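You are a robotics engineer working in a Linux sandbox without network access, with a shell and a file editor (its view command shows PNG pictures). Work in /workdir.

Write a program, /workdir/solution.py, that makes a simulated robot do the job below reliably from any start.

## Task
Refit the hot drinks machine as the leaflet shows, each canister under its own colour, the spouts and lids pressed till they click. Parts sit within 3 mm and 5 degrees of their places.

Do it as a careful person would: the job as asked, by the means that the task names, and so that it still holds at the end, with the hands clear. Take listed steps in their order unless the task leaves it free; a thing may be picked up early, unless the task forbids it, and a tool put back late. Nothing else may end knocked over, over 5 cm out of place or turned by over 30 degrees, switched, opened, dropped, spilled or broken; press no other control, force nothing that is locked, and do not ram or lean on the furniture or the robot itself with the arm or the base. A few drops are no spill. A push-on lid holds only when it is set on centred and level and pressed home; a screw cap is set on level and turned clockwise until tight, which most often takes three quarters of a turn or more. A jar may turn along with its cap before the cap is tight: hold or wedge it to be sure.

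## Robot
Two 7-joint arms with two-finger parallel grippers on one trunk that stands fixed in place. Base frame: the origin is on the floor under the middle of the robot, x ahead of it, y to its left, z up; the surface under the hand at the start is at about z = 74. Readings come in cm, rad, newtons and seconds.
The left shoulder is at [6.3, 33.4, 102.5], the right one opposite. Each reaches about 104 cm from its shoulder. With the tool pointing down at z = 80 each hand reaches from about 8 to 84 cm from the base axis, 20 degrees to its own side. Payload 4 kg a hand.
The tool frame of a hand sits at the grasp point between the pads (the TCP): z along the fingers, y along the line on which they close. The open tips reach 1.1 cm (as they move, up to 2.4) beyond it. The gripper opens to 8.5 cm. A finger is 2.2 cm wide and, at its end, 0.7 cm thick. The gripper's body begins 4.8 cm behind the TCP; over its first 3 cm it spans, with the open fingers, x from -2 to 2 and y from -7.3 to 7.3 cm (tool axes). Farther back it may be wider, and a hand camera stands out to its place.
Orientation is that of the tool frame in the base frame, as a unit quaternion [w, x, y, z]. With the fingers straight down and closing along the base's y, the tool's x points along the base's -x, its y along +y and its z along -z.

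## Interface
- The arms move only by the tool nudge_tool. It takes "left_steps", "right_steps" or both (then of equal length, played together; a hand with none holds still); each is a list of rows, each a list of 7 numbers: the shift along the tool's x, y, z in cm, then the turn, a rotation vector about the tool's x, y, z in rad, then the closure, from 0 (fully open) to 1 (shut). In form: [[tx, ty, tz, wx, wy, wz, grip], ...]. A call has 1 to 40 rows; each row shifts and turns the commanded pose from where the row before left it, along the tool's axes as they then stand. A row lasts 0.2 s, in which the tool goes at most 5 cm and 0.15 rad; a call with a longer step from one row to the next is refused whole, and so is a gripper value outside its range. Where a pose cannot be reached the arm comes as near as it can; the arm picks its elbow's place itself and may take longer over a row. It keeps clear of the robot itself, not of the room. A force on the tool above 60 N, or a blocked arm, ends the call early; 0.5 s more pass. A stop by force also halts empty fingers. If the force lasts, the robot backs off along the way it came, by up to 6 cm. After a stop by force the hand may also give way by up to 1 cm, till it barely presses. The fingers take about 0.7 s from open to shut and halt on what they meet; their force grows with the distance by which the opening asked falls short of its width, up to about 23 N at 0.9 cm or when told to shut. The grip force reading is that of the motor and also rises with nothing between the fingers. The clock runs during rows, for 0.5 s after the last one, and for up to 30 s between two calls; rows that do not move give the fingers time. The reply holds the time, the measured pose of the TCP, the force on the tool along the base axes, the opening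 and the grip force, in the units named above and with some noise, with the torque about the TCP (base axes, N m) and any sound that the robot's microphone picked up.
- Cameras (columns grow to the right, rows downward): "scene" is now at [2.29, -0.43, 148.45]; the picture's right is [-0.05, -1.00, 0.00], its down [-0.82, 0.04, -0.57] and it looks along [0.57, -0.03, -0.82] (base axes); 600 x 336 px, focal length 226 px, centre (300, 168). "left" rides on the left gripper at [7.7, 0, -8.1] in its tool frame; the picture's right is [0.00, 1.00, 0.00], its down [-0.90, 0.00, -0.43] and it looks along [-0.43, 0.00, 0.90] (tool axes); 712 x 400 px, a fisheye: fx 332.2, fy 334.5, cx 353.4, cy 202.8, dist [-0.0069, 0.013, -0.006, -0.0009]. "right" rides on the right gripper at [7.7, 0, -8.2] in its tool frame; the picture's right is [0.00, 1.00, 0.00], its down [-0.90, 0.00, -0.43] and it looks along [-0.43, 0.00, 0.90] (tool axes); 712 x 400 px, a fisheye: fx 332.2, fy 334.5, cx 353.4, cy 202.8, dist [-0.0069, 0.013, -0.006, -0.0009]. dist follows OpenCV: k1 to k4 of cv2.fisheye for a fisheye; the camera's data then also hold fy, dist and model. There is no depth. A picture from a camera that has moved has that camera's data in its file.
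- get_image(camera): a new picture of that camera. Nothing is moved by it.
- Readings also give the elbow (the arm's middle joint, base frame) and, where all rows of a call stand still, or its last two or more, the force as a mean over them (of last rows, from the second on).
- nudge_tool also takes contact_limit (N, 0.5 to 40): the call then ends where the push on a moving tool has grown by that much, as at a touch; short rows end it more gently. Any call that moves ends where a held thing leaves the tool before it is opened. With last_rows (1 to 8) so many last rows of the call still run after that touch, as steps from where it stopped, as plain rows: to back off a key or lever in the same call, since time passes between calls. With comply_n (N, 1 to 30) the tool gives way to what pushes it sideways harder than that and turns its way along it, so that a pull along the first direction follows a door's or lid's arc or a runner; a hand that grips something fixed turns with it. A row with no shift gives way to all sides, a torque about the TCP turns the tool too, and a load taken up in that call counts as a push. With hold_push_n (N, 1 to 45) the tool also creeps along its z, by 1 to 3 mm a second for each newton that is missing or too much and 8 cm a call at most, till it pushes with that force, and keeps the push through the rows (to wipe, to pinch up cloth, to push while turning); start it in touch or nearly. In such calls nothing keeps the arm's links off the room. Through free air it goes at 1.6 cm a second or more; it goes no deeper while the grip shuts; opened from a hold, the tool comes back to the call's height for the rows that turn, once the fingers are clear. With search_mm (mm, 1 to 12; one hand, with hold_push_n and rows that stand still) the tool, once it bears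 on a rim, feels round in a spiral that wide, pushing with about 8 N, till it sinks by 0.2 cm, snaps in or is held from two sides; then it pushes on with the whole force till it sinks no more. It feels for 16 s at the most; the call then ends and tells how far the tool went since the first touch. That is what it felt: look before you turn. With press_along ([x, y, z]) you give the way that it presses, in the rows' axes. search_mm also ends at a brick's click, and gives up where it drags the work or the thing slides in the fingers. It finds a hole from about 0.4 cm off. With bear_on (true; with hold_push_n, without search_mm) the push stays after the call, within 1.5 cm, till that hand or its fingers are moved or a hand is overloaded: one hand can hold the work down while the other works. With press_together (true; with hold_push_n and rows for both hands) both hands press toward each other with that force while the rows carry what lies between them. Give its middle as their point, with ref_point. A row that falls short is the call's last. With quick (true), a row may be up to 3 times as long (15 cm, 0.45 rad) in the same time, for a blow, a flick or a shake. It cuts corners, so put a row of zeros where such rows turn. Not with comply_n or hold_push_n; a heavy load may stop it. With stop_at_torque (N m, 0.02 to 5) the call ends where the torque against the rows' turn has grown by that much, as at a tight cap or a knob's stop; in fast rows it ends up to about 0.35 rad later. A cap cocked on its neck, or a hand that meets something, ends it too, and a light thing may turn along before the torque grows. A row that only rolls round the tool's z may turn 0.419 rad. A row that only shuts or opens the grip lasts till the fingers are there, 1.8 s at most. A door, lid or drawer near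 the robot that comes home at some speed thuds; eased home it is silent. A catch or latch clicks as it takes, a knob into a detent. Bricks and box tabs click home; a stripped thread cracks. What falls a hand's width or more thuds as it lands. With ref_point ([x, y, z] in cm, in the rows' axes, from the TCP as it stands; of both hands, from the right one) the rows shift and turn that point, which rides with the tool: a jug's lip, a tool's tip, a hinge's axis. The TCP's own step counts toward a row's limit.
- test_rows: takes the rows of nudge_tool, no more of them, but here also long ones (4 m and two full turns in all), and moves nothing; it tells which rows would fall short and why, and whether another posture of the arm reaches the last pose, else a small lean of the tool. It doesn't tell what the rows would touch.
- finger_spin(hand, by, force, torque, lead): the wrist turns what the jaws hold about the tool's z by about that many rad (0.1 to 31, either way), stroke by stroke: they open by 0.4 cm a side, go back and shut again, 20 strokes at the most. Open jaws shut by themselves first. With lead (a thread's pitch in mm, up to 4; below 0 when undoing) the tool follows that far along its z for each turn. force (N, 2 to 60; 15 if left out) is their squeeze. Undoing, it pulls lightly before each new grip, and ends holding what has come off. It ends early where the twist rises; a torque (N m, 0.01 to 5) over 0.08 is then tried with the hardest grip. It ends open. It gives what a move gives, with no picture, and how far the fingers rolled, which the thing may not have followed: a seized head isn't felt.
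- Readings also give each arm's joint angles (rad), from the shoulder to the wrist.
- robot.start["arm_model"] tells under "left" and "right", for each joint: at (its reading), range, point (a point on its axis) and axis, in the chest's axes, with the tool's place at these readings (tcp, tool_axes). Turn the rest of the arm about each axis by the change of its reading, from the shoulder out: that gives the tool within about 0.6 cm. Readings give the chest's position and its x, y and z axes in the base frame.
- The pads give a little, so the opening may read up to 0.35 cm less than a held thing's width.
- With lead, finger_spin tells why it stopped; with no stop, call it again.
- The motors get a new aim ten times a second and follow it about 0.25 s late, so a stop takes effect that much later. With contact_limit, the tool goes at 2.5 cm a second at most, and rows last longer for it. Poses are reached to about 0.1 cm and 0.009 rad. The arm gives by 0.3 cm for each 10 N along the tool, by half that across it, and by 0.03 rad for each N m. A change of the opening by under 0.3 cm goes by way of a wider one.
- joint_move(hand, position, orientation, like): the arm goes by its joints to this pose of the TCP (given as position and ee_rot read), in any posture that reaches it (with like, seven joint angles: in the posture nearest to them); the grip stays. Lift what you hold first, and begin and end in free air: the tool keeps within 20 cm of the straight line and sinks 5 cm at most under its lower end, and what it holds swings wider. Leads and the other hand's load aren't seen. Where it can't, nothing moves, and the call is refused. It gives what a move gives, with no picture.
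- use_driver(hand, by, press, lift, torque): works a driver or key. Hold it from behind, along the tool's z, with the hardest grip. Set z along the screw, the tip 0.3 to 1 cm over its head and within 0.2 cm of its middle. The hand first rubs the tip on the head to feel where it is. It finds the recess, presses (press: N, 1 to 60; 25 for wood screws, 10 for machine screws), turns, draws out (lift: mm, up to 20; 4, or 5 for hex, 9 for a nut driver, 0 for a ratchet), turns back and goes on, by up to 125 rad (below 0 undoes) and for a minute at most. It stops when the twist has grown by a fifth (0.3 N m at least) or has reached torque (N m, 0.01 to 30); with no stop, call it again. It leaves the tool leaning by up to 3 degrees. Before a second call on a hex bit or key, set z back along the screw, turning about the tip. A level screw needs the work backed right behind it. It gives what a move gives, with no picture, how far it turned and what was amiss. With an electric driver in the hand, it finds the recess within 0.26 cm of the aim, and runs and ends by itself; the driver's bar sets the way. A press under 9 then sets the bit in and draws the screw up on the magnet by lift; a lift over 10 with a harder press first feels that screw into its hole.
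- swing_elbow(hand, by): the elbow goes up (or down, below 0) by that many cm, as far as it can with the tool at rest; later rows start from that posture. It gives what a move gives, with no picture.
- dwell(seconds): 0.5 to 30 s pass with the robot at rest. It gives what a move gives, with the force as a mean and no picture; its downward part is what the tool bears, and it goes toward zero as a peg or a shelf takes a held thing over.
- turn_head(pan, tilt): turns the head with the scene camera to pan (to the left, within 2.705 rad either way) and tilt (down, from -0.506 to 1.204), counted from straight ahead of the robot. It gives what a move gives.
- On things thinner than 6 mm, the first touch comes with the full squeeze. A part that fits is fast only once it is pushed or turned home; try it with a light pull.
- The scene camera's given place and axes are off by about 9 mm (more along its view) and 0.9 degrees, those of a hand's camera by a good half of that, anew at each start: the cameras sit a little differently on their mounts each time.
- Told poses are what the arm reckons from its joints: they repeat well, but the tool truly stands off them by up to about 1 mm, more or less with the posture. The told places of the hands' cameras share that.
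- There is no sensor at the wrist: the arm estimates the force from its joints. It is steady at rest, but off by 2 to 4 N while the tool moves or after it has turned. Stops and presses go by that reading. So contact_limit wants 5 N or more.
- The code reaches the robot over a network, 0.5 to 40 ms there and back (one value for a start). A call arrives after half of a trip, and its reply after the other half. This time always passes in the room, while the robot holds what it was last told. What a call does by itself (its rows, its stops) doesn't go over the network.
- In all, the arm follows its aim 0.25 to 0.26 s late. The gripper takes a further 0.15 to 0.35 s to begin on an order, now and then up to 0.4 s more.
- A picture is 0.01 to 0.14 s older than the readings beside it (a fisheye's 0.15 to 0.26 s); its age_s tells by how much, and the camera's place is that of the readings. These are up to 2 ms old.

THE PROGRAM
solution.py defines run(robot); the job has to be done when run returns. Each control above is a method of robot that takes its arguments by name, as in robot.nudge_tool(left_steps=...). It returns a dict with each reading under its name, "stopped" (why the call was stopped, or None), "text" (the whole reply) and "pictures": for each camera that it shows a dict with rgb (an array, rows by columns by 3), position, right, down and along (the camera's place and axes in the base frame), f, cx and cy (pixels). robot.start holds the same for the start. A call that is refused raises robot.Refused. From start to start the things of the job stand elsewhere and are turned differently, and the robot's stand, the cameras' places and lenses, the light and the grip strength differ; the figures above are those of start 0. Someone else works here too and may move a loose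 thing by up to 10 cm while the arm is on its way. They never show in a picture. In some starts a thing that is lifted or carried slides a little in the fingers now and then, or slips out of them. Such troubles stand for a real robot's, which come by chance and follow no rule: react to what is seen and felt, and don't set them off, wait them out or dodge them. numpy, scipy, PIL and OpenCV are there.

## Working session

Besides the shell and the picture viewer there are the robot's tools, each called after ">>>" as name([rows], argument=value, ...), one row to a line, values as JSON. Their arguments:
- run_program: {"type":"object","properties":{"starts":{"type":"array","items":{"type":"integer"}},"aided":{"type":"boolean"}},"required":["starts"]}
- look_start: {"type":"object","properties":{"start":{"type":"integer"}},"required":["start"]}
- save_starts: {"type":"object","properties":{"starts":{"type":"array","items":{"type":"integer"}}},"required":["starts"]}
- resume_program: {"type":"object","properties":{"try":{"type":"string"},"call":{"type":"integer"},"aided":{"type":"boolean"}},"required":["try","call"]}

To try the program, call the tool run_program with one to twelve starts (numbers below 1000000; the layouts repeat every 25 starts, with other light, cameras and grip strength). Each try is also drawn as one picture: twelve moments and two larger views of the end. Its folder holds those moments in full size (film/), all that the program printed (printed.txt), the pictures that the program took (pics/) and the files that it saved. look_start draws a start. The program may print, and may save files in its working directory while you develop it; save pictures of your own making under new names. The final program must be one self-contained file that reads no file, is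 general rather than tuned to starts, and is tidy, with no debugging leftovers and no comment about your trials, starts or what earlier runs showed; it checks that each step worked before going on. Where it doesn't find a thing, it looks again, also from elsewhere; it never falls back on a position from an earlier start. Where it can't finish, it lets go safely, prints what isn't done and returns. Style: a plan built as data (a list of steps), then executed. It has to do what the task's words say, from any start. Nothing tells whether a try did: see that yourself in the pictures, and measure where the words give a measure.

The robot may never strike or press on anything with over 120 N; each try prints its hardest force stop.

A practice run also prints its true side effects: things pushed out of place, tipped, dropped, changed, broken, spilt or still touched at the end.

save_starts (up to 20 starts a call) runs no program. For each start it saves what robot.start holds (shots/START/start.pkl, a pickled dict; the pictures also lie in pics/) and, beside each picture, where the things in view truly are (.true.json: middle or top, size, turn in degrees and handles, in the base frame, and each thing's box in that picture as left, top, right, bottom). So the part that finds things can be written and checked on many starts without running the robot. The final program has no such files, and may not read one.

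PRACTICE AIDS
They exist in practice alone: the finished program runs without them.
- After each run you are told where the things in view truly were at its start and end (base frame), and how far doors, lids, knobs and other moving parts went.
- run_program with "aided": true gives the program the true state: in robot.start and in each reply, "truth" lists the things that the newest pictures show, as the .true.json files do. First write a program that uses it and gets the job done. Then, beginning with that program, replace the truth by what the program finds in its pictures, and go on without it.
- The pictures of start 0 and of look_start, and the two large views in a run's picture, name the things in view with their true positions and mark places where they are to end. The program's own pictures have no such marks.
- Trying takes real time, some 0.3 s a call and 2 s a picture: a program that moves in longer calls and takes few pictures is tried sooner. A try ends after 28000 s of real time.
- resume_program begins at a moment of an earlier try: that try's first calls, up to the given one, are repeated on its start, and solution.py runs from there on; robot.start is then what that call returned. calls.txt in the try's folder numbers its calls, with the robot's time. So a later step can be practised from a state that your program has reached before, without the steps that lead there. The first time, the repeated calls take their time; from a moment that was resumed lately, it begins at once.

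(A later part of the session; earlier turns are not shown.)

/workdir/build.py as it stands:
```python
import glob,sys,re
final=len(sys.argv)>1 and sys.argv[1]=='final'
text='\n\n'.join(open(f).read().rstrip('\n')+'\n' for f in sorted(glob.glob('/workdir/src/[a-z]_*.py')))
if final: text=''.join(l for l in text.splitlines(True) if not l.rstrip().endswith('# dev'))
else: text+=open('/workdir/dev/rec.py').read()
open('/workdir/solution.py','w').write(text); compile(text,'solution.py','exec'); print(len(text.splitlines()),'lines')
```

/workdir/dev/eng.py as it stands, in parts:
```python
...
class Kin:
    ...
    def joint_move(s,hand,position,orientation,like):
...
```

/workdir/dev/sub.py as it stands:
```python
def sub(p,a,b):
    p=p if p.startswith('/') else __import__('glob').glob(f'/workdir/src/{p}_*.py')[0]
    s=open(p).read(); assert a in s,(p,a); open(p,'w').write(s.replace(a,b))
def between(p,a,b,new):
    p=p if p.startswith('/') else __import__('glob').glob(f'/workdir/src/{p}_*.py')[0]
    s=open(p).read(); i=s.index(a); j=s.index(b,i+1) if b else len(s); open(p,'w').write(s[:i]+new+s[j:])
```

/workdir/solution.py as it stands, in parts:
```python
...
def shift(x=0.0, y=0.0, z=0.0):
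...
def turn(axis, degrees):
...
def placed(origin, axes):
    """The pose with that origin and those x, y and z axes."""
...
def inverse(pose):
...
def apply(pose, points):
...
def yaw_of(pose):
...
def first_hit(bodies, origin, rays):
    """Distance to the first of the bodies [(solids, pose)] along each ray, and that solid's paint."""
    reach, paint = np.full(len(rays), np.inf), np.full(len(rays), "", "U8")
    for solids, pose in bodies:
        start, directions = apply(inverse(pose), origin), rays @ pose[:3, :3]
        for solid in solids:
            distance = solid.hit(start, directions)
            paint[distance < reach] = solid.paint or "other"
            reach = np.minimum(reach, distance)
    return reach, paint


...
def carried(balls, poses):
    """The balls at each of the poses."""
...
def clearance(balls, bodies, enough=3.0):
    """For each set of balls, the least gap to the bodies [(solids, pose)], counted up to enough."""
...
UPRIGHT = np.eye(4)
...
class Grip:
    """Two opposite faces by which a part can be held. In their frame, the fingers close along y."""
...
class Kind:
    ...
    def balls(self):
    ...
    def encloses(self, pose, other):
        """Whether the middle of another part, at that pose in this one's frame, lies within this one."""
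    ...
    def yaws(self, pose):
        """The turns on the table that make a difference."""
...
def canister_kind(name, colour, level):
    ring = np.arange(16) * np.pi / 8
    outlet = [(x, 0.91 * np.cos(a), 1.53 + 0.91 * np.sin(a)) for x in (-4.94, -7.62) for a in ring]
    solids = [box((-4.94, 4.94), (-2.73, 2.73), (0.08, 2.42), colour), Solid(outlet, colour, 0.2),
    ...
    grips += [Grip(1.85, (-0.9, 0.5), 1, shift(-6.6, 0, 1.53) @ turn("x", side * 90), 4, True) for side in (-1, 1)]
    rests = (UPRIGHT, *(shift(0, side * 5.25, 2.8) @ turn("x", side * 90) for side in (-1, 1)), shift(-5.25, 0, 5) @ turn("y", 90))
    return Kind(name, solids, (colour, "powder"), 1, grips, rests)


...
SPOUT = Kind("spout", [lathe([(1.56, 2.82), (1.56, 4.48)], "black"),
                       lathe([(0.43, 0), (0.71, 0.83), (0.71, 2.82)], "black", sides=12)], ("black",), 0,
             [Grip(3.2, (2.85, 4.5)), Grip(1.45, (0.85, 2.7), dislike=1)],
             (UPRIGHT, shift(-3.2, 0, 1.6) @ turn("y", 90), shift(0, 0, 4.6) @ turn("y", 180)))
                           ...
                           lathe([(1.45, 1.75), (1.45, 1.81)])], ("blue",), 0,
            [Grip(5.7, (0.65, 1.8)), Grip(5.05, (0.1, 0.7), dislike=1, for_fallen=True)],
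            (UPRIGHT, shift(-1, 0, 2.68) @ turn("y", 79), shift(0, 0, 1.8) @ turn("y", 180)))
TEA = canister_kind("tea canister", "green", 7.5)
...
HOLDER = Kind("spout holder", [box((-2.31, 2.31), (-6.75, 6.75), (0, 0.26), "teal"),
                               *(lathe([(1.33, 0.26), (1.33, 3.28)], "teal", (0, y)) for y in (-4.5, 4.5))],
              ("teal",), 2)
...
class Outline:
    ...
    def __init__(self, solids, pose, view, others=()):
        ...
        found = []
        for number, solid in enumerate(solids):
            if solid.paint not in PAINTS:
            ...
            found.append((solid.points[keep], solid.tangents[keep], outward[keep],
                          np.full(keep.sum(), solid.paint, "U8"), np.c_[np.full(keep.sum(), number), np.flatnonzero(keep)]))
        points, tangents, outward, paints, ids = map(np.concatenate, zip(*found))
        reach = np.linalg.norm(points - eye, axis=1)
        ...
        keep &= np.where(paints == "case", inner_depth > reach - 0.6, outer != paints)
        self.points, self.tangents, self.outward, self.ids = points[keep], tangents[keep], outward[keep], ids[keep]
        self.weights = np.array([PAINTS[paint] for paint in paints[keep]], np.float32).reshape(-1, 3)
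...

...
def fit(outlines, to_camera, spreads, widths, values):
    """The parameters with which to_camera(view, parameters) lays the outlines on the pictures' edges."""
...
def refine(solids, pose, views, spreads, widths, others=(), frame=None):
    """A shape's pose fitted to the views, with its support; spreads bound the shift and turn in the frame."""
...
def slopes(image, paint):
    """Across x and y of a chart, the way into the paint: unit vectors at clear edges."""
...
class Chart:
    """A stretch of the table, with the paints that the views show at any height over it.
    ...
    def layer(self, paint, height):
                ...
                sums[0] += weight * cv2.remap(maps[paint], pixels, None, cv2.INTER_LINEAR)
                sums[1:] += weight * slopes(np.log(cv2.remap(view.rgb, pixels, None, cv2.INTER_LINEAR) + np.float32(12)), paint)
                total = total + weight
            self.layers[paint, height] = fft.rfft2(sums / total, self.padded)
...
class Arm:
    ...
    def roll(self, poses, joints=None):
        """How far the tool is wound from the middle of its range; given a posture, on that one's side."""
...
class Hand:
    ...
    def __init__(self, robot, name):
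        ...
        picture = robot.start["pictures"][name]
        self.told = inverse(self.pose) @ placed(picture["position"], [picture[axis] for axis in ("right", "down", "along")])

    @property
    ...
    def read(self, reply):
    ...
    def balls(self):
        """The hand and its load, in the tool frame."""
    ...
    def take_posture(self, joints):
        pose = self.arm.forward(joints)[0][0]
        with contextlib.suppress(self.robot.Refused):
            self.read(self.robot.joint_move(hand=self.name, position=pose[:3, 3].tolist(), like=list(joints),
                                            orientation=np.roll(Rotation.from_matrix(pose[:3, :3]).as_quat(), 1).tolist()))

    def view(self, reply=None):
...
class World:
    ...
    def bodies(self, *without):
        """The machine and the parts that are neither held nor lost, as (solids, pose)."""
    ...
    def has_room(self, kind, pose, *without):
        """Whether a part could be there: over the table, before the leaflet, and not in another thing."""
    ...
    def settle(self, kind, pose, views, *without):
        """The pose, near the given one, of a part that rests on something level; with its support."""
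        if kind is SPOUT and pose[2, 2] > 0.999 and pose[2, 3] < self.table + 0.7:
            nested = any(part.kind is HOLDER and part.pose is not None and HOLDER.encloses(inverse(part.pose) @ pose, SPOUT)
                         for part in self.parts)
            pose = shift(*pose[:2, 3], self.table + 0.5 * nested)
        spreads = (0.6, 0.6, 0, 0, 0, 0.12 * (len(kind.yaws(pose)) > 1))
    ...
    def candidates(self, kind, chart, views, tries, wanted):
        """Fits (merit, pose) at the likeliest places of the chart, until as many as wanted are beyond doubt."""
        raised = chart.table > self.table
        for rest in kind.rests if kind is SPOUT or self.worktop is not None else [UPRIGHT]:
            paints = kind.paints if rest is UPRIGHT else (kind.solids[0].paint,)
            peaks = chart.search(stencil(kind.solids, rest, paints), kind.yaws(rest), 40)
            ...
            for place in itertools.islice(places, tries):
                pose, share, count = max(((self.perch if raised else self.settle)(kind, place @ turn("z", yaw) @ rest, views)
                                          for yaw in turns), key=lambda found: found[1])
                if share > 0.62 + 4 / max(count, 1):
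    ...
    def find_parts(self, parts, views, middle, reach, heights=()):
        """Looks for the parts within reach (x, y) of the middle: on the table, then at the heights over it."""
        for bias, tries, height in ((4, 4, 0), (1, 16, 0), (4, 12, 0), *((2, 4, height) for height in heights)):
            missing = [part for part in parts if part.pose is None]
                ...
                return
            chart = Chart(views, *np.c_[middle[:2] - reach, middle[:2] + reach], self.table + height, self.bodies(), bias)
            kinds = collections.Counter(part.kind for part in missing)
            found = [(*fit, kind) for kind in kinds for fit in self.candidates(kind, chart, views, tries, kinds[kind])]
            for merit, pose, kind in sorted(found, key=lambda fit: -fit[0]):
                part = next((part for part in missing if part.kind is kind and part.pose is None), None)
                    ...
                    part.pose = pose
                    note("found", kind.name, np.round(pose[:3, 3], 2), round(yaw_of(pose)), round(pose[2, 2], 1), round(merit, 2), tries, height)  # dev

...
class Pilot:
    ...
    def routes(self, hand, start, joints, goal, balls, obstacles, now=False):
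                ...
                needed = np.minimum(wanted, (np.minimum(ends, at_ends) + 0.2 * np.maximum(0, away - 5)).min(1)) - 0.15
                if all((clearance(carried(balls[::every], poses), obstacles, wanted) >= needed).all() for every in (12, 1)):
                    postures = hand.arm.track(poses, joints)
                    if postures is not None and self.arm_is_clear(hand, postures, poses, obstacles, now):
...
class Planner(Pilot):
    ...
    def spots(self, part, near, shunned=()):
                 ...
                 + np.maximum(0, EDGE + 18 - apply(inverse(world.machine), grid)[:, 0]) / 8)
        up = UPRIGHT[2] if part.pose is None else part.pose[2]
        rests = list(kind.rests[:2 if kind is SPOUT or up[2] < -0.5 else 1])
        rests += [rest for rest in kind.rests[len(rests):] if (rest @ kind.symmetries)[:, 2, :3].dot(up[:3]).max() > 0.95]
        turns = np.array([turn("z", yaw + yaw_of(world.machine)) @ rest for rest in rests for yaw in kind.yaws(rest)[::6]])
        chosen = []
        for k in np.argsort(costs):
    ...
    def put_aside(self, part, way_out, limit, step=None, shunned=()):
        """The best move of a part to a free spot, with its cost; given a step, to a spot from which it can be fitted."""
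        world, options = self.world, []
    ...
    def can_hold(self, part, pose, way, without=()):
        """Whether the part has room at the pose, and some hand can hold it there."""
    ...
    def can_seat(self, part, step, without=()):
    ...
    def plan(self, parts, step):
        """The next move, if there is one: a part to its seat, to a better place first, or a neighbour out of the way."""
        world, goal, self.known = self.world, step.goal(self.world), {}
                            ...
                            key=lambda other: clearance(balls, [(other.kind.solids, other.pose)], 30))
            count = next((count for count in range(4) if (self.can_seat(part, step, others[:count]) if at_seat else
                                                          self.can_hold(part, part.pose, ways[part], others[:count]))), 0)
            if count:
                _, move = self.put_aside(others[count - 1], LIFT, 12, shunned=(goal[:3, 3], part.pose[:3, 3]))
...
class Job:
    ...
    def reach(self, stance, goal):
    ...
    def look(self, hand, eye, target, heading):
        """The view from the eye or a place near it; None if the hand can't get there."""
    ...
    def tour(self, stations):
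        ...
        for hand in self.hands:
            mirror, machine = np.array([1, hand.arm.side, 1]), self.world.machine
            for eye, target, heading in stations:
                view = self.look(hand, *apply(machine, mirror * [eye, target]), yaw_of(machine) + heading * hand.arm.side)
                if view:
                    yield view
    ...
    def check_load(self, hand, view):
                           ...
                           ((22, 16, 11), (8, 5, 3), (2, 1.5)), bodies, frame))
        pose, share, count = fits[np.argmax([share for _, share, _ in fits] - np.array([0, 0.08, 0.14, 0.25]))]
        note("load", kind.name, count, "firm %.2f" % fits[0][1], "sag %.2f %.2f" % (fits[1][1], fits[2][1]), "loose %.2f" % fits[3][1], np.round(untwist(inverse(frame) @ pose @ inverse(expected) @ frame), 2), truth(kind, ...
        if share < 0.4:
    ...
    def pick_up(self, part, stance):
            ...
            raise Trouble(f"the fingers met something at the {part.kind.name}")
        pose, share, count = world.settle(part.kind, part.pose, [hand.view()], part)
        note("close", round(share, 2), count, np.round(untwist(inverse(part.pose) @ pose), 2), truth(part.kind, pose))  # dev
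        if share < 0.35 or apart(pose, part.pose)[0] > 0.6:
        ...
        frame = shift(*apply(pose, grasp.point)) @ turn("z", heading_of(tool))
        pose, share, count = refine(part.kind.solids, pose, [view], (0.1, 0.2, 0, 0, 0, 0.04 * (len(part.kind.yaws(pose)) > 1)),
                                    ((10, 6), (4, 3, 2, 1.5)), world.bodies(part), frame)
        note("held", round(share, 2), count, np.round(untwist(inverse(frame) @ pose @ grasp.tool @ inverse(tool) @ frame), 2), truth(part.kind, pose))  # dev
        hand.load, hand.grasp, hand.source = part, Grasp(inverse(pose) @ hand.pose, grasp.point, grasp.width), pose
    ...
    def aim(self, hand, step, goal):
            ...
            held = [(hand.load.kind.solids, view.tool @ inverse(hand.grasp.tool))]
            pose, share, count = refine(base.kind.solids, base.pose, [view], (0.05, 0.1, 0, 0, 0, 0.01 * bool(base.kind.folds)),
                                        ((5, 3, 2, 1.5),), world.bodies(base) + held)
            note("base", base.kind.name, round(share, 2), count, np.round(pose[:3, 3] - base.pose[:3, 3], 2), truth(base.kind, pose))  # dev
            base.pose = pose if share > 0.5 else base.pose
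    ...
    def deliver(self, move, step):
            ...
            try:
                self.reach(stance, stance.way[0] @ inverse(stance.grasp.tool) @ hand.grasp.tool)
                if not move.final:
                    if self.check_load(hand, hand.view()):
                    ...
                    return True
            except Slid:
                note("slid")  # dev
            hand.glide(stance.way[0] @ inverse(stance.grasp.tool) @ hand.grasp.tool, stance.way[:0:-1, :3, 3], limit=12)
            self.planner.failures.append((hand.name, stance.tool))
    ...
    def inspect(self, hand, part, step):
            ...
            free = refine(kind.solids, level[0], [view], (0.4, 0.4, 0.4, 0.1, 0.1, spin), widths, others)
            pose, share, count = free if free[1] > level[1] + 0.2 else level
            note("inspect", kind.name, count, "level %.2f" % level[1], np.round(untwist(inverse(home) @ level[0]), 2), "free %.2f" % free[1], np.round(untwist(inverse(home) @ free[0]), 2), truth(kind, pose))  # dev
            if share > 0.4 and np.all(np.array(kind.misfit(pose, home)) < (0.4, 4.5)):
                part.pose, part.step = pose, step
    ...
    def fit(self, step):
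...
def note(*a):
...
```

```bash
cd /workdir; cat > /tmp/e.py <<'EOF'
from sub import *
sub('b','''    rests = (UPRIGHT, *(shift(0, side * 5.25, 2.8) @ turn("x", side * 90) for side in (-1, 1)), shift(-5.25, 0, 5) @ turn("y", 90))
''','''    rests = (UPRIGHT, *(shift(0, side * 5.25, 2.8) @ turn("x", side * 90) for side in (-1, 1)),
             shift(-5.25, 0, 5) @ turn("y", 90))
''')
sub('b','''            [Grip(5.7, (0.65, 1.8)), Grip(5.05, (0.1, 0.7), dislike=1, for_fallen=True)],
            (UPRIGHT, shift(-1, 0, 2.68) @ turn("y", 79), shift(0, 0, 1.8) @ turn("y", 180)))''','''            [Grip(5.7, (0.65, 1.8))], (UPRIGHT, shift(0, 0, 1.8) @ turn("y", 180)))''')
sub('c','for number, solid in enumerate(solids):','for solid in solids:')
sub('c','''np.full(keep.sum(), solid.paint, "U8"), np.c_[np.full(keep.sum(), number), np.flatnonzero(keep)]))''','''np.full(keep.sum(), solid.paint, "U8")))''')
sub('c','paints, ids = map','paints = map')
sub('c','self.outward, self.ids = points[keep], tangents[keep], outward[keep], ids[keep]','self.outward = points[keep], tangents[keep], outward[keep]')
sub('c','''                sums[1:] += weight * slopes(np.log(cv2.remap(view.rgb, pixels, None, cv2.INTER_LINEAR) + np.float32(12)), paint)
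''','''                colours = cv2.remap(view.rgb, pixels, None, cv2.INTER_LINEAR)
                sums[1:] += weight * slopes(np.log(colours + np.float32(12)), paint)
''')
sub('d','''        self.told = inverse(self.pose) @ placed(picture["position"], [picture[axis] for axis in ("right", "down", "along")])
''','''        axes = [picture[axis] for axis in ("right", "down", "along")]
        self.told = inverse(self.pose) @ placed(picture["position"], axes)
''')
sub('d','''        with contextlib.suppress(self.robot.Refused):
            self.read(self.robot.joint_move(hand=self.name, position=pose[:3, 3].tolist(), like=list(joints),
                                            orientation=np.roll(Rotation.from_matrix(pose[:3, :3]).as_quat(), 1).tolist()))
''','''        quaternion = np.roll(Rotation.from_matrix(pose[:3, :3]).as_quat(), 1)
        with contextlib.suppress(self.robot.Refused):
            self.read(self.robot.joint_move(hand=self.name, position=pose[:3, 3].tolist(),
                                            orientation=quaternion.tolist(), like=list(joints)))
''')
sub('e','''            nested = any(part.kind is HOLDER and part.pose is not None and HOLDER.encloses(inverse(part.pose) @ pose, SPOUT)
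                         for part in self.parts)
''','''            nested = any(HOLDER.encloses(inverse(part.pose) @ pose, SPOUT) for part in self.loose if part.kind is HOLDER)
''')
sub('e','''        raised = chart.table > self.table
''','''        raised = chart.table > self.table
        locate = self.perch if raised else self.settle
''')
sub('e','''max(((self.perch if raised else self.settle)(kind, place @ turn("z", yaw) @ rest, views)
                                          for yaw in turns), key=lambda found: found[1])''','''max((locate(kind, place @ turn("z", yaw) @ rest, views) for yaw in turns),
                                         key=lambda found: found[1])''')
sub('e','''        for bias, tries, height in ((4, 4, 0)''','''        xs, ys = np.c_[middle[:2] - reach, middle[:2] + reach]
        for bias, tries, height in ((4, 4, 0)''')
sub('e','Chart(views, *np.c_[middle[:2] - reach, middle[:2] + reach], self','Chart(views, xs, ys, self')
sub('e','''            found = [(*fit, kind) for kind in kinds for fit in self.candidates(kind, chart, views, tries, kinds[kind])]
            for merit, pose, kind in sorted(found, key=lambda fit: -fit[0]):''','''            found = [(merit, pose, kind) for kind in kinds
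                     for merit, pose in self.candidates(kind, chart, views, tries, kinds[kind])]
            for _, pose, kind in sorted(found, key=lambda candidate: -candidate[0]):''')
sub('e','round(merit, 2), tries','round(_, 2), tries')
sub('f','''                if all((clearance(carried(balls[::every], poses), obstacles, wanted) >= needed).all() for every in (12, 1)):
''','''                gaps = (clearance(carried(balls[::every], poses), obstacles, wanted) for every in (12, 1))
                if all((gap >= needed).all() for gap in gaps):
''')
sub('g','''        up = UPRIGHT[2] if part.pose is None else part.pose[2]
''','''        up = (UPRIGHT if part.pose is None else part.pose)[2, :3]
''')
sub('g','''[:, 2, :3].dot(up[:3]).max() > 0.95]
        turns = np.array([turn("z", yaw + yaw_of(world.machine)) @ rest for rest in rests for yaw in kind.yaws(rest)[::6]])
''','''[:, 2, :3].dot(up).max() > 0.95]
        turns = np.array([turn("z", yaw + yaw_of(world.machine)) @ rest
                          for rest in rests for yaw in kind.yaws(rest)[::6]])
''')
sub('g','"""The best move of a part to a free spot, with its cost; given a step, to a spot from which it can be fitted."""','"""The best move of a part to a free spot, with its cost; given a step, to one from which it can be fitted."""')
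sub('g','"""The next move, if there is one: a part to its seat, to a better place first, or a neighbour out of the way."""','"""The next move, if any: a part to its seat, to a better place first, or a neighbour out of the way."""')
sub('g','''            count = next((count for count in range(4) if (self.can_seat(part, step, others[:count]) if at_seat else
                                                          self.can_hold(part, part.pose, ways[part], others[:count]))), 0)
''','''            has_room = (functools.partial(self.can_seat, part, step) if at_seat else
                        functools.partial(self.can_hold, part, part.pose, ways[part]))
            count = next((count for count in range(4) if has_room(others[:count])), 0)
''')
sub('h','''            mirror, machine = np.array([1, hand.arm.side, 1]), self.world.machine
            for eye, target, heading in stations:
                view = self.look(hand, *apply(machine, mirror * [eye, target]), yaw_of(machine) + heading * hand.arm.side)
''','''            side, machine = hand.arm.side, self.world.machine
            for eye, target, heading in stations:
                places = apply(machine, np.multiply([eye, target], (1, side, 1)))
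                view = self.look(hand, *places, yaw_of(machine) + side * heading)
''')
sub('h','''        pose, share, count = world.settle(part.kind, part.pose, [hand.view()], part)
        note("close", round(share, 2), count,''','''        pose, share, _ = world.settle(part.kind, part.pose, [hand.view()], part)
        note("close", round(share, 2), _,''')
sub('h','''        pose, share, count = refine(part.kind.solids, pose, [view], (0.1, 0.2, 0, 0, 0, 0.04 * (len(part.kind.yaws(pose)) > 1)),
                                    ((10, 6), (4, 3, 2, 1.5)), world.bodies(part), frame)
        note("held", round(share, 2), count,''','''        spreads = (0.1, 0.2, 0, 0, 0, 0.04 * (len(part.kind.yaws(pose)) > 1))
        pose, *_ = refine(part.kind.solids, pose, [view], spreads, ((10, 6), (4, 3, 2, 1.5)), world.bodies(part), frame)
        note("held", np.round(_, 2),''')
sub('h','''            pose, share, count = refine(base.kind.solids, base.pose, [view], (0.05, 0.1, 0, 0, 0, 0.01 * bool(base.kind.folds)),
                                        ((5, 3, 2, 1.5),), world.bodies(base) + held)
            note("base", base.kind.name, round(share, 2), count,''','''            spreads = (0.05, 0.1, 0, 0, 0, 0.01 * bool(base.kind.folds))
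            pose, share, _ = refine(base.kind.solids, base.pose, [view], spreads, ((5, 3, 2, 1.5),),
                                    world.bodies(base) + held)
            note("base", base.kind.name, round(share, 2), _,''')
sub('h','''        pose, share, count = fits[np.argmax([share for _, share, _ in fits] - np.array([0, 0.08, 0.14, 0.25]))]
        note("load", kind.name, count,''','''        pose, share, _ = fits[np.argmax([share for _, share, _ in fits] - np.array([0, 0.08, 0.14, 0.25]))]
        note("load", kind.name, _,''')
sub('h','''            pose, share, count = free if free[1] > level[1] + 0.2 else level
            note("inspect", kind.name, count,''','''            pose, share, _ = free if free[1] > level[1] + 0.2 else level
            note("inspect", kind.name, _,''')
sub('h','< (0.4, 4.5))','< (0.4, 4))')
sub('h','''            try:
                self.reach(stance, stance.way[0] @''','''            with contextlib.suppress(Slid):
                self.reach(stance, stance.way[0] @''')
sub('h','''            except Slid:
                note("slid")  # dev
''','''            note("slid or stuck")  # dev
''')
EOF
dev/py /tmp/e.py; cat > dev/lint.py <<'EOF'
import ast,collections,re
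src=open('/workdir/solution.py').read(); T=ast.parse(src)
for i,l in enumerate(src.split('\n')):
    if len(l)>120: print('long',i+1,len(l),l.strip()[:60])
words=collections.Counter(re.findall(r'\w+',src))
for n in ast.walk(T):
    if isinstance(n,(ast.FunctionDef,ast.ClassDef)) and words[n.name]<2 and n.name not in('run','__init__'): print('unused def',n.name)
    if isinstance(n,ast.FunctionDef):
        st={x.id for x in ast.walk(n) if isinstance(x,ast.Name) and isinstance(x.ctx,ast.Store)}|{a.arg for a in n.args.args}
        ld={x.id for x in ast.walk(n) if isinstance(x,ast.Name) and isinstance(x.ctx,ast.Load)}
        if st-ld-{'_','self'}: print('unused in',n.name,st-ld-{'_','self'})
ld={x.id for x in ast.walk(T) if isinstance(x,ast.Name) and isinstance(x.ctx,ast.Load)}
for n in T.body:
    if isinstance(n,ast.Assign):
        for t in n.targets:
            if isinstance(t,ast.Name) and t.id not in ld: print('unused const',t.id)
    if isinstance(n,(ast.Import,ast.ImportFrom)):
        for a in n.names:
            if (a.asname or a.name) not in ld: print('unused import',a.name)
at=lambda c:{x.attr for x in ast.walk(T) if isinstance(x,ast.Attribute) and isinstance(x.ctx,c)}
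print('attrs never read',at(ast.Store)-at(ast.Load))
import builtins
defs={x.id for x in ast.walk(T) if isinstance(x,ast.Name) and isinstance(x.ctx,ast.Store)}|{x.name for x in ast.walk(T) if isinstance(x,(ast.FunctionDef,ast.ClassDef,ast.ExceptHandler))}|{x.arg for x in ast.walk(T) if isinstance(x,ast.arg)}|{x.asname or x.name for x in ast.walk(T) if isinstance(x,ast.alias)}
print('undefined',ld-defs-set(dir(builtins)))
EOF
python3 build.py final; python3 dev/lint.py; python3 build.py
```

```text
1907 lines
long 976 121 nested = any(HOLDER.encloses(inverse(part.pose) @ pose, SPOU
attrs never read {'force'}
undefined set()
1982 lines
```

```bash
cd /workdir; ls; wc -l src/*.py; grep -n "nested = any" src/*.py; grep -n "self.force" src/*.py; grep -n "halfway" src/*.py; cat dev/lint.py | head -40
```

```text
__pycache__
build.py
dev
pics
runs
shots
solution.py
src
start0
   197 src/a_geom.py
   200 src/b_shapes.py
   284 src/c_vision.py
   195 src/d_arm.py
   141 src/e_world.py
   109 src/f_planner.py
   275 src/g_grasps.py
   460 src/h_job.py
    58 src/i_plan.py
  1919 total
src/e_world.py:93:            nested = any(HOLDER.encloses(inverse(part.pose) @ pose, SPOUT) for part in self.loose if part.kind is HOLDER)
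src/d_arm.py:125:        self.force = np.array(reply[self.name + "_force"])
src/b_shapes.py:57:    rests: tuple = (UPRIGHT,)  # the ways in which it may lie on the table; the second is halfway to upside down
import ast,collections,re
src=open('/workdir/solution.py').read(); T=ast.parse(src)
for i,l in enumerate(src.split('\n')):
    if len(l)>120: print('long',i+1,len(l),l.strip()[:60])
words=collections.Counter(re.findall(r'\w+',src))
for n in ast.walk(T):
    if isinstance(n,(ast.FunctionDef,ast.ClassDef)) and words[n.name]<2 and n.name not in('run','__init__'): print('unused def',n.name)
    if isinstance(n,ast.FunctionDef):
        st={x.id for x in ast.walk(n) if isinstance(x,ast.Name) and isinstance(x.ctx,ast.Store)}|{a.arg for a in n.args.args}
        ld={x.id for x in ast.walk(n) if isinstance(x,ast.Name) and isinstance(x.ctx,ast.Load)}
        if st-ld-{'_','self'}: print('unused in',n.name,st-ld-{'_','self'})
ld={x.id for x in ast.walk(T) if isinstance(x,ast.Name) and isinstance(x.ctx,ast.Load)}
for n in T.body:
    if isinstance(n,ast.Assign):
        for t in n.targets:
            if isinstance(t,ast.Name) and t.id not in ld: print('unused const',t.id)
    if isinstance(n,(ast.Import,ast.ImportFrom)):
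        for a in n.names:
            if (a.asname or a.name) not in ld: print('unused import',a.name)
at=lambda c:{x.attr for x in ast.walk(T) if isinstance(x,ast.Attribute) and isinstance(x.ctx,c)}
print('attrs never read',at(ast.Store)-at(ast.Load))
import builtins
defs={x.id for x in ast.walk(T) if isinstance(x,ast.Name) and isinstance(x.ctx,ast.Store)}|{x.name for x in ast.walk(T) if isinstance(x,(ast.FunctionDef,ast.ClassDef,ast.ExceptHandler))}|{x.arg for x in ast.walk(T) if isinstance(x,ast.arg)}|{x.asname or x.name for x in ast.walk(T) if isinstance(x,ast.alias)}
print('undefined',ld-defs-set(dir(builtins)))
```

```bash
cd /workdir; cat src/i_plan.py; cat build.py; cat dev/verdict.py
```

```text
# ---------------------------------------------------------------- the plan

@dataclass(frozen=True)
class Step:
    """One part to its seat, as the leaflet shows. Places are in the machine's frame."""

    kind: Kind
    seat: tuple
    way: tuple  # the offsets by which it comes in; the last is just over the seat
    onto: Kind = None  # the part that takes it
    clicks: bool = False
    slides: float = 0.0  # how far in front of its seat it is set down, to be pushed home
    tip: tuple = (0, 0)  # how much it is raised and tipped forward there
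    push: tuple = None  # where on it (x, z) the fingertips push
    corner: tuple = None  # the corner (x, y to either side) with which it goes in first

    def home(self, world):
        return world.machine @ shift(*self.seat)

    def goal(self, world):
        """Where the hand brings it."""
        return self.home(world) @ shift(-self.slides, 0, self.tip[0]) @ turn("y", self.tip[1])

    def is_under_way(self, world, pose):
        """Whether a part at that pose stands in line with the seat, so that a push takes it home."""
        x = apply(inverse(self.home(world)), pose[:3, 3])[0]
        distance, angle = self.kind.misfit(pose, self.home(world) @ shift(x))
        return -self.slides - 1.5 < x < -0.25 and distance < 0.9 and angle < 12


def from_above(height):
    return (0, 0, height + 4), (0, 0, height)


LANES = (LANE, -LANE)
PLAN = [Step(TRAY, (-2.1, 0, 1.2), ((-1.5, 0, 6), (-0.3, 0, 1.7)), slides=3.5, tip=(0.17, -8), push=(-4.95, 1.5)),
        Step(GRILLE, (-2.1, 0, 3.1), ((-4, 0, 4), (-1.5, 0, 1.5), (-0.3, 0, 1.1)), slides=2.9, tip=(0.57, 9),
             push=(-1.4, 1.95), corner=(3.6, 7.6)),
        *(Step(SPOUT, (0, y, 9.6), from_above(3.8), clicks=True) for y in LANES),
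        *(Step(FUNNEL, (0, y, 13.4), from_above(2.0), onto=SPOUT) for y in LANES),
        *(Step(TRAP, (0, y, 17.2), from_above(1.8), onto=FUNNEL) for y in LANES),
        Step(TEA, (10.15, LANE, 19.6), from_above(2.0)),
        Step(COFFEE, (10.15, -LANE, 19.6), from_above(2.0)),
        *(Step(CHUTE, (0, y, 18.3), from_above(2.8), onto=TRAP) for y in LANES),
        Step(LID, (10.15, LANE, 29.5), from_above(1.8), onto=TEA, clicks=True),
        Step(LID, (10.15, -LANE, 29.5), from_above(1.8), onto=COFFEE, clicks=True)]


def run(robot):
    job = Job(robot, PLAN)
    with job.reporting("giving up"):
        job.survey()
        for step in PLAN:
            job.fit(step)
    job.withdraw()
    for step in PLAN:
        if not job.is_done(step):
            print(f"not done: the {step.kind.name} at {step.seat} in the machine's frame")
import glob,sys,re
final=len(sys.argv)>1 and sys.argv[1]=='final'
text='\n\n'.join(open(f).read().rstrip('\n')+'\n' for f in sorted(glob.glob('/workdir/src/[a-z]_*.py')))
if final: text=''.join(l for l in text.splitlines(True) if not l.rstrip().endswith('# dev'))
else: text+=open('/workdir/dev/rec.py').read()
open('/workdir/solution.py','w').write(text); compile(text,'solution.py','exec'); print(len(text.splitlines()),'lines')
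"""true end state of each run against the seats, troubles, and what the notes measured"""
import sys,glob,re,pickle,numpy as np,os
SEAT={'drip tray':[(-2.1,0,2.5)],'drip grille':[(-2.1,0,4.1)],'whipper spout':[(0,y,11.9) for y in (4.4,-4.4)],'mixing funnel':[(0,y,15.6) for y in (4.4,-4.4)],'steam trap':[(0,y,18.1) for y in (4.4,-4.4)],
'tea canister':[(8.8,4.4,24.8)],'coffee canister':[(8.8,-4.4,24.8)],'powder chute':[(1.2,y,20.5) for y in (4.4,-4.4)],'canister lid':[(10.15,y,30.8) for y in (4.4,-4.4)]}
for d in sorted({d for a in sys.argv[1:] if a[0]!='-' for d in glob.glob(f'/workdir/runs/{a}*')},key=lambda d:(d.split('_')[0],int(d.split('start')[1].split('_')[0]))):
    N=open(d+'/notes.txt').read().split('\n'); name=os.path.basename(d)
    m=[float(x) for x in re.findall(r'-?\d+\.\d*',next(l for l in N if ' machine [' in l).split('machine')[1])[:2]]; M=np.array([round(m[0]-1.8)+1.8,round(m[1]/5)*5,74])
    log=pickle.load(open(d+'/log.pkl','rb'))[1]; last={}
    for n,k,r in log:
        for t in (r.get('truth') or []) if isinstance(r,dict) else []:
            for j,s in enumerate(SEAT.get(t['name'],[])):
                e=np.array(t['centre'])-M-s
                if np.linalg.norm(e)<1.5: last[t['name'],j]=(e,t['tilt'],(t['yaw']+180)%180-90)
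    bad=[f"{k[0]}{k[1]} {np.round(e,1)} tilt{t}" for k,(e,t,y) in last.items() if np.linalg.norm(e)>0.24 or t>1 or (k[0].split()[1] not in('spout','funnel','trap') and abs(y)>3)]
    c=lambda w:sum(w in l for l in N)
    print(name,f'seated {len(last)}',bad,f"moves {c(' move ')} felt {c(' felt ')} slid {c(' slid')}",open(d+'/printed.txt').read().strip().split('\n')[-1].split('{')[0])
    for l in N:
        if 'TROUBLE' in l or 'moved?' in l: print('     ',l[:130])
```

```bash
cd /workdir; sed -n 85,100p src/e_world.py; sed -n 118,130p src/d_arm.py; sed -n 45,62p src/b_shapes.py; grep -n "\.force" src/*.py dev/rec.py; cat dev/rec.py
```

```text
        return (middle[0, 0] > EDGE and self.room[-1].gap(middle)[0] > -2
                and clearance(carried(kind.balls, pose), self.bodies(*without, *nests))[0] > -0.5
                and not any(part.kind.encloses(inverse(part.pose) @ pose, kind)
                            or kind.encloses(inverse(pose) @ part.pose, part.kind) for part in others))

    def settle(self, kind, pose, views, *without):
        """The pose, near the given one, of a part that rests on something level; with its support."""
        if kind is SPOUT and pose[2, 2] > 0.999 and pose[2, 3] < self.table + 0.7:
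            nested = any(HOLDER.encloses(inverse(part.pose) @ pose, SPOUT) for part in self.loose if part.kind is HOLDER)
            pose = shift(*pose[:2, 3], self.table + 0.5 * nested)
        spreads = (0.6, 0.6, 0, 0, 0, 0.12 * (len(kind.yaws(pose)) > 1))
        guesses = [pose, pose @ turn("z", 180)] if kind in (TEA, COFFEE) and pose[2, 2] > 0.9 else [pose]
        fits = [refine(kind.solids, guess, views, spreads, ((8, 6), (4, 3, 2, 1.5)), self.bodies(*without))
                for guess in guesses]
        return max(fits, key=lambda found: (found[1] - 0.5) * found[2] + 3 * (found is fits[0]))

        return self.told @ twist(self.mount)

    def read(self, reply):
        self.pose = shift(*reply[self.name + "_position"])
        self.pose[:3, :3] = Rotation.from_quat(np.roll(reply[self.name + "_ee_rot"], -1)).as_matrix()
        self.joints = np.array(reply[self.name + "_joint angles"])
        self.opening = reply[self.name + "_grip_width"]
        self.force = np.array(reply[self.name + "_force"])
        self.clicked |= any(word in str(reply.get("heard")) for word in ("snap", "click"))
        return reply.get("stopped") or ("out of reach" if "out of reach" in reply.get("text", "") else None)

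    def rows(self, poses):
        return [[*untwist(inverse(a) @ b).tolist(), self.closure] for a, b in zip([self.pose, *poses], poses)]
    return shift(x, y) @ turn("z", 90)


@dataclass(eq=False)
class Kind:
    """A sort of part. Its frame has the origin under its foot, and the machine's axes once it is fitted."""

    name: str
    solids: list
    paints: tuple  # those by which it is found
    folds: int  # how many turns about z leave it the same; 0 for a round part
    grips: tuple = ()
    rests: tuple = (UPRIGHT,)  # the ways in which it may lie on the table; the second is halfway to upside down

    def balls(self):
        return skin(self.solids, 0.9)

src/d_arm.py:125:        self.force = np.array(reply[self.name + "_force"])
src/h_job.py:205:        note("grip", hand.name, part.kind.name, hand.opening, hand.force)  # dev
src/h_job.py:249:        note("tuck", round(wall, 2), hand.force)  # dev
src/h_job.py:275:        note("touch", np.round(hand.pose[:3, 3] - tool[:3, 3], 2), hand.force, hand.clicked)  # dev
src/h_job.py:278:            note("felt", np.round(hand.pose[:3, 3] - tool[:3, 3], 2), hand.force, hand.clicked)  # dev
src/h_job.py:281:            note("press", np.round(hand.pose[:3, 3] - tool[:3, 3], 2), hand.force, hand.clicked)  # dev
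src/h_job.py:285:            note("again", np.round(hand.pose[:3, 3] - tool[:3, 3], 2), hand.force, hand.clicked)  # dev
src/h_job.py:344:        note("pushed", np.round(hand.pose[:3, 3] - stance.tool[:3, 3], 2), hand.force)  # dev


# ---- development recorder
import pickle as _pickle, time as _time, traceback as _traceback
_run = run
def note(*a):
    with open('notes.txt', 'a') as f: print('%4.0f #%d' % (RECORDER.now, len(RECORDER.log)), *a, file=f)
_NAMES = {'drip tray':'drip tray','drip grille':'grille','whipper spout':'spout','mixing funnel':'funnel','steam trap':'steam trap','tea canister':'tea canister','coffee canister':'coffee canister','powder chute':'chute','canister lid':'lid','spout holder':'spout holder'}
def truth(kind, pose):
    best = None
    c = apply(pose, (-1.35 * ('canister' in kind.name) + 1.2 * (kind.name == 'chute'), 0, {'drip tray':1.3,'grille':1,'spout':2.3,'funnel':2.2,'steam trap':.9,'chute':2.2,'lid':1.25}.get(kind.name, 5.25)))
    for t in RECORDER.truth:
        if _NAMES.get(t['name']) == kind.name:
            d = c - t['centre']
            if best is None or np.linalg.norm(d) < np.linalg.norm(best[0]): best = d, t
    if best is None: return ''
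    return 'ERR %.2f %.2f %.2f yaw %.0f tilt %d' % (*best[0], wrap((yaw_of(pose) - best[1]['yaw'] - 90) * kind.folds) / max(1, kind.folds), best[1]['tilt'])
def snapshot(job):
    w = job.world
    with open('worlds.pkl', 'ab') as f:
        _pickle.dump(dict(call=len(RECORDER.log), machine=w.machine, worktop=w.worktop, leaflet=w.room[-1].corners[0, 0], parts=[(p.kind.name, p.pose, p.step and PLAN.index(p.step)) for p in w.parts],
            hands=[dict(pose=h.pose, joints=h.joints, mount=h.mount, opening=h.opening, closure=h.closure, load=h.load and w.parts.index(h.load), grasp=h.grasp and (h.grasp.tool, h.grasp.point, h.grasp.width)) for h in w.hands], failures=job.planner.failures), f)
class _Recorder:
    truth = []
    def __init__(s, robot): s._r = robot; s.start = robot.start; s.Refused = robot.Refused; s.log = []; s.spent = {}
    def __getattr__(s, name):
        def call(**k):
            t = _time.time()
            try: r = getattr(s._r, name)(**k)
            except s._r.Refused as e: s.log.append((name, k, ('refused', str(e)))); raise
            s.spent[name] = s.spent.get(name, 0) + _time.time() - t
            s.log.append((name, k, r))
            if name == 'get_image': s.truth = r.get('truth') or []
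            if 'time_s' in r: s.now = r['time_s']
            return r
        return call
def run(robot):
    np.set_printoptions(suppress=True, linewidth=200, precision=3)
    global RECORDER
    rec = RECORDER = _Recorder(robot); t = _time.time(); rec.now = 0
    try: _run(rec)
    except Exception: _traceback.print_exc(); print(_traceback.format_exc())
    print('real %.0f s, sim %.0f s, calls %d' % (_time.time() - t, rec.now, len(rec.log)), {k: round(v) for k, v in rec.spent.items()})
    def pack(r):
        if not isinstance(r, dict) or not r.get('pictures'): return r
        return {**r, 'pictures': {c: {**p, 'rgb': cv2.imencode('.png', np.asarray(p['rgb'], np.uint8))[1]} for c, p in r['pictures'].items()}}
    _pickle.dump((pack(robot.start), [(n, k, pack(r)) for n, k, r in rec.log]), open('log.pkl', 'wb'))
```

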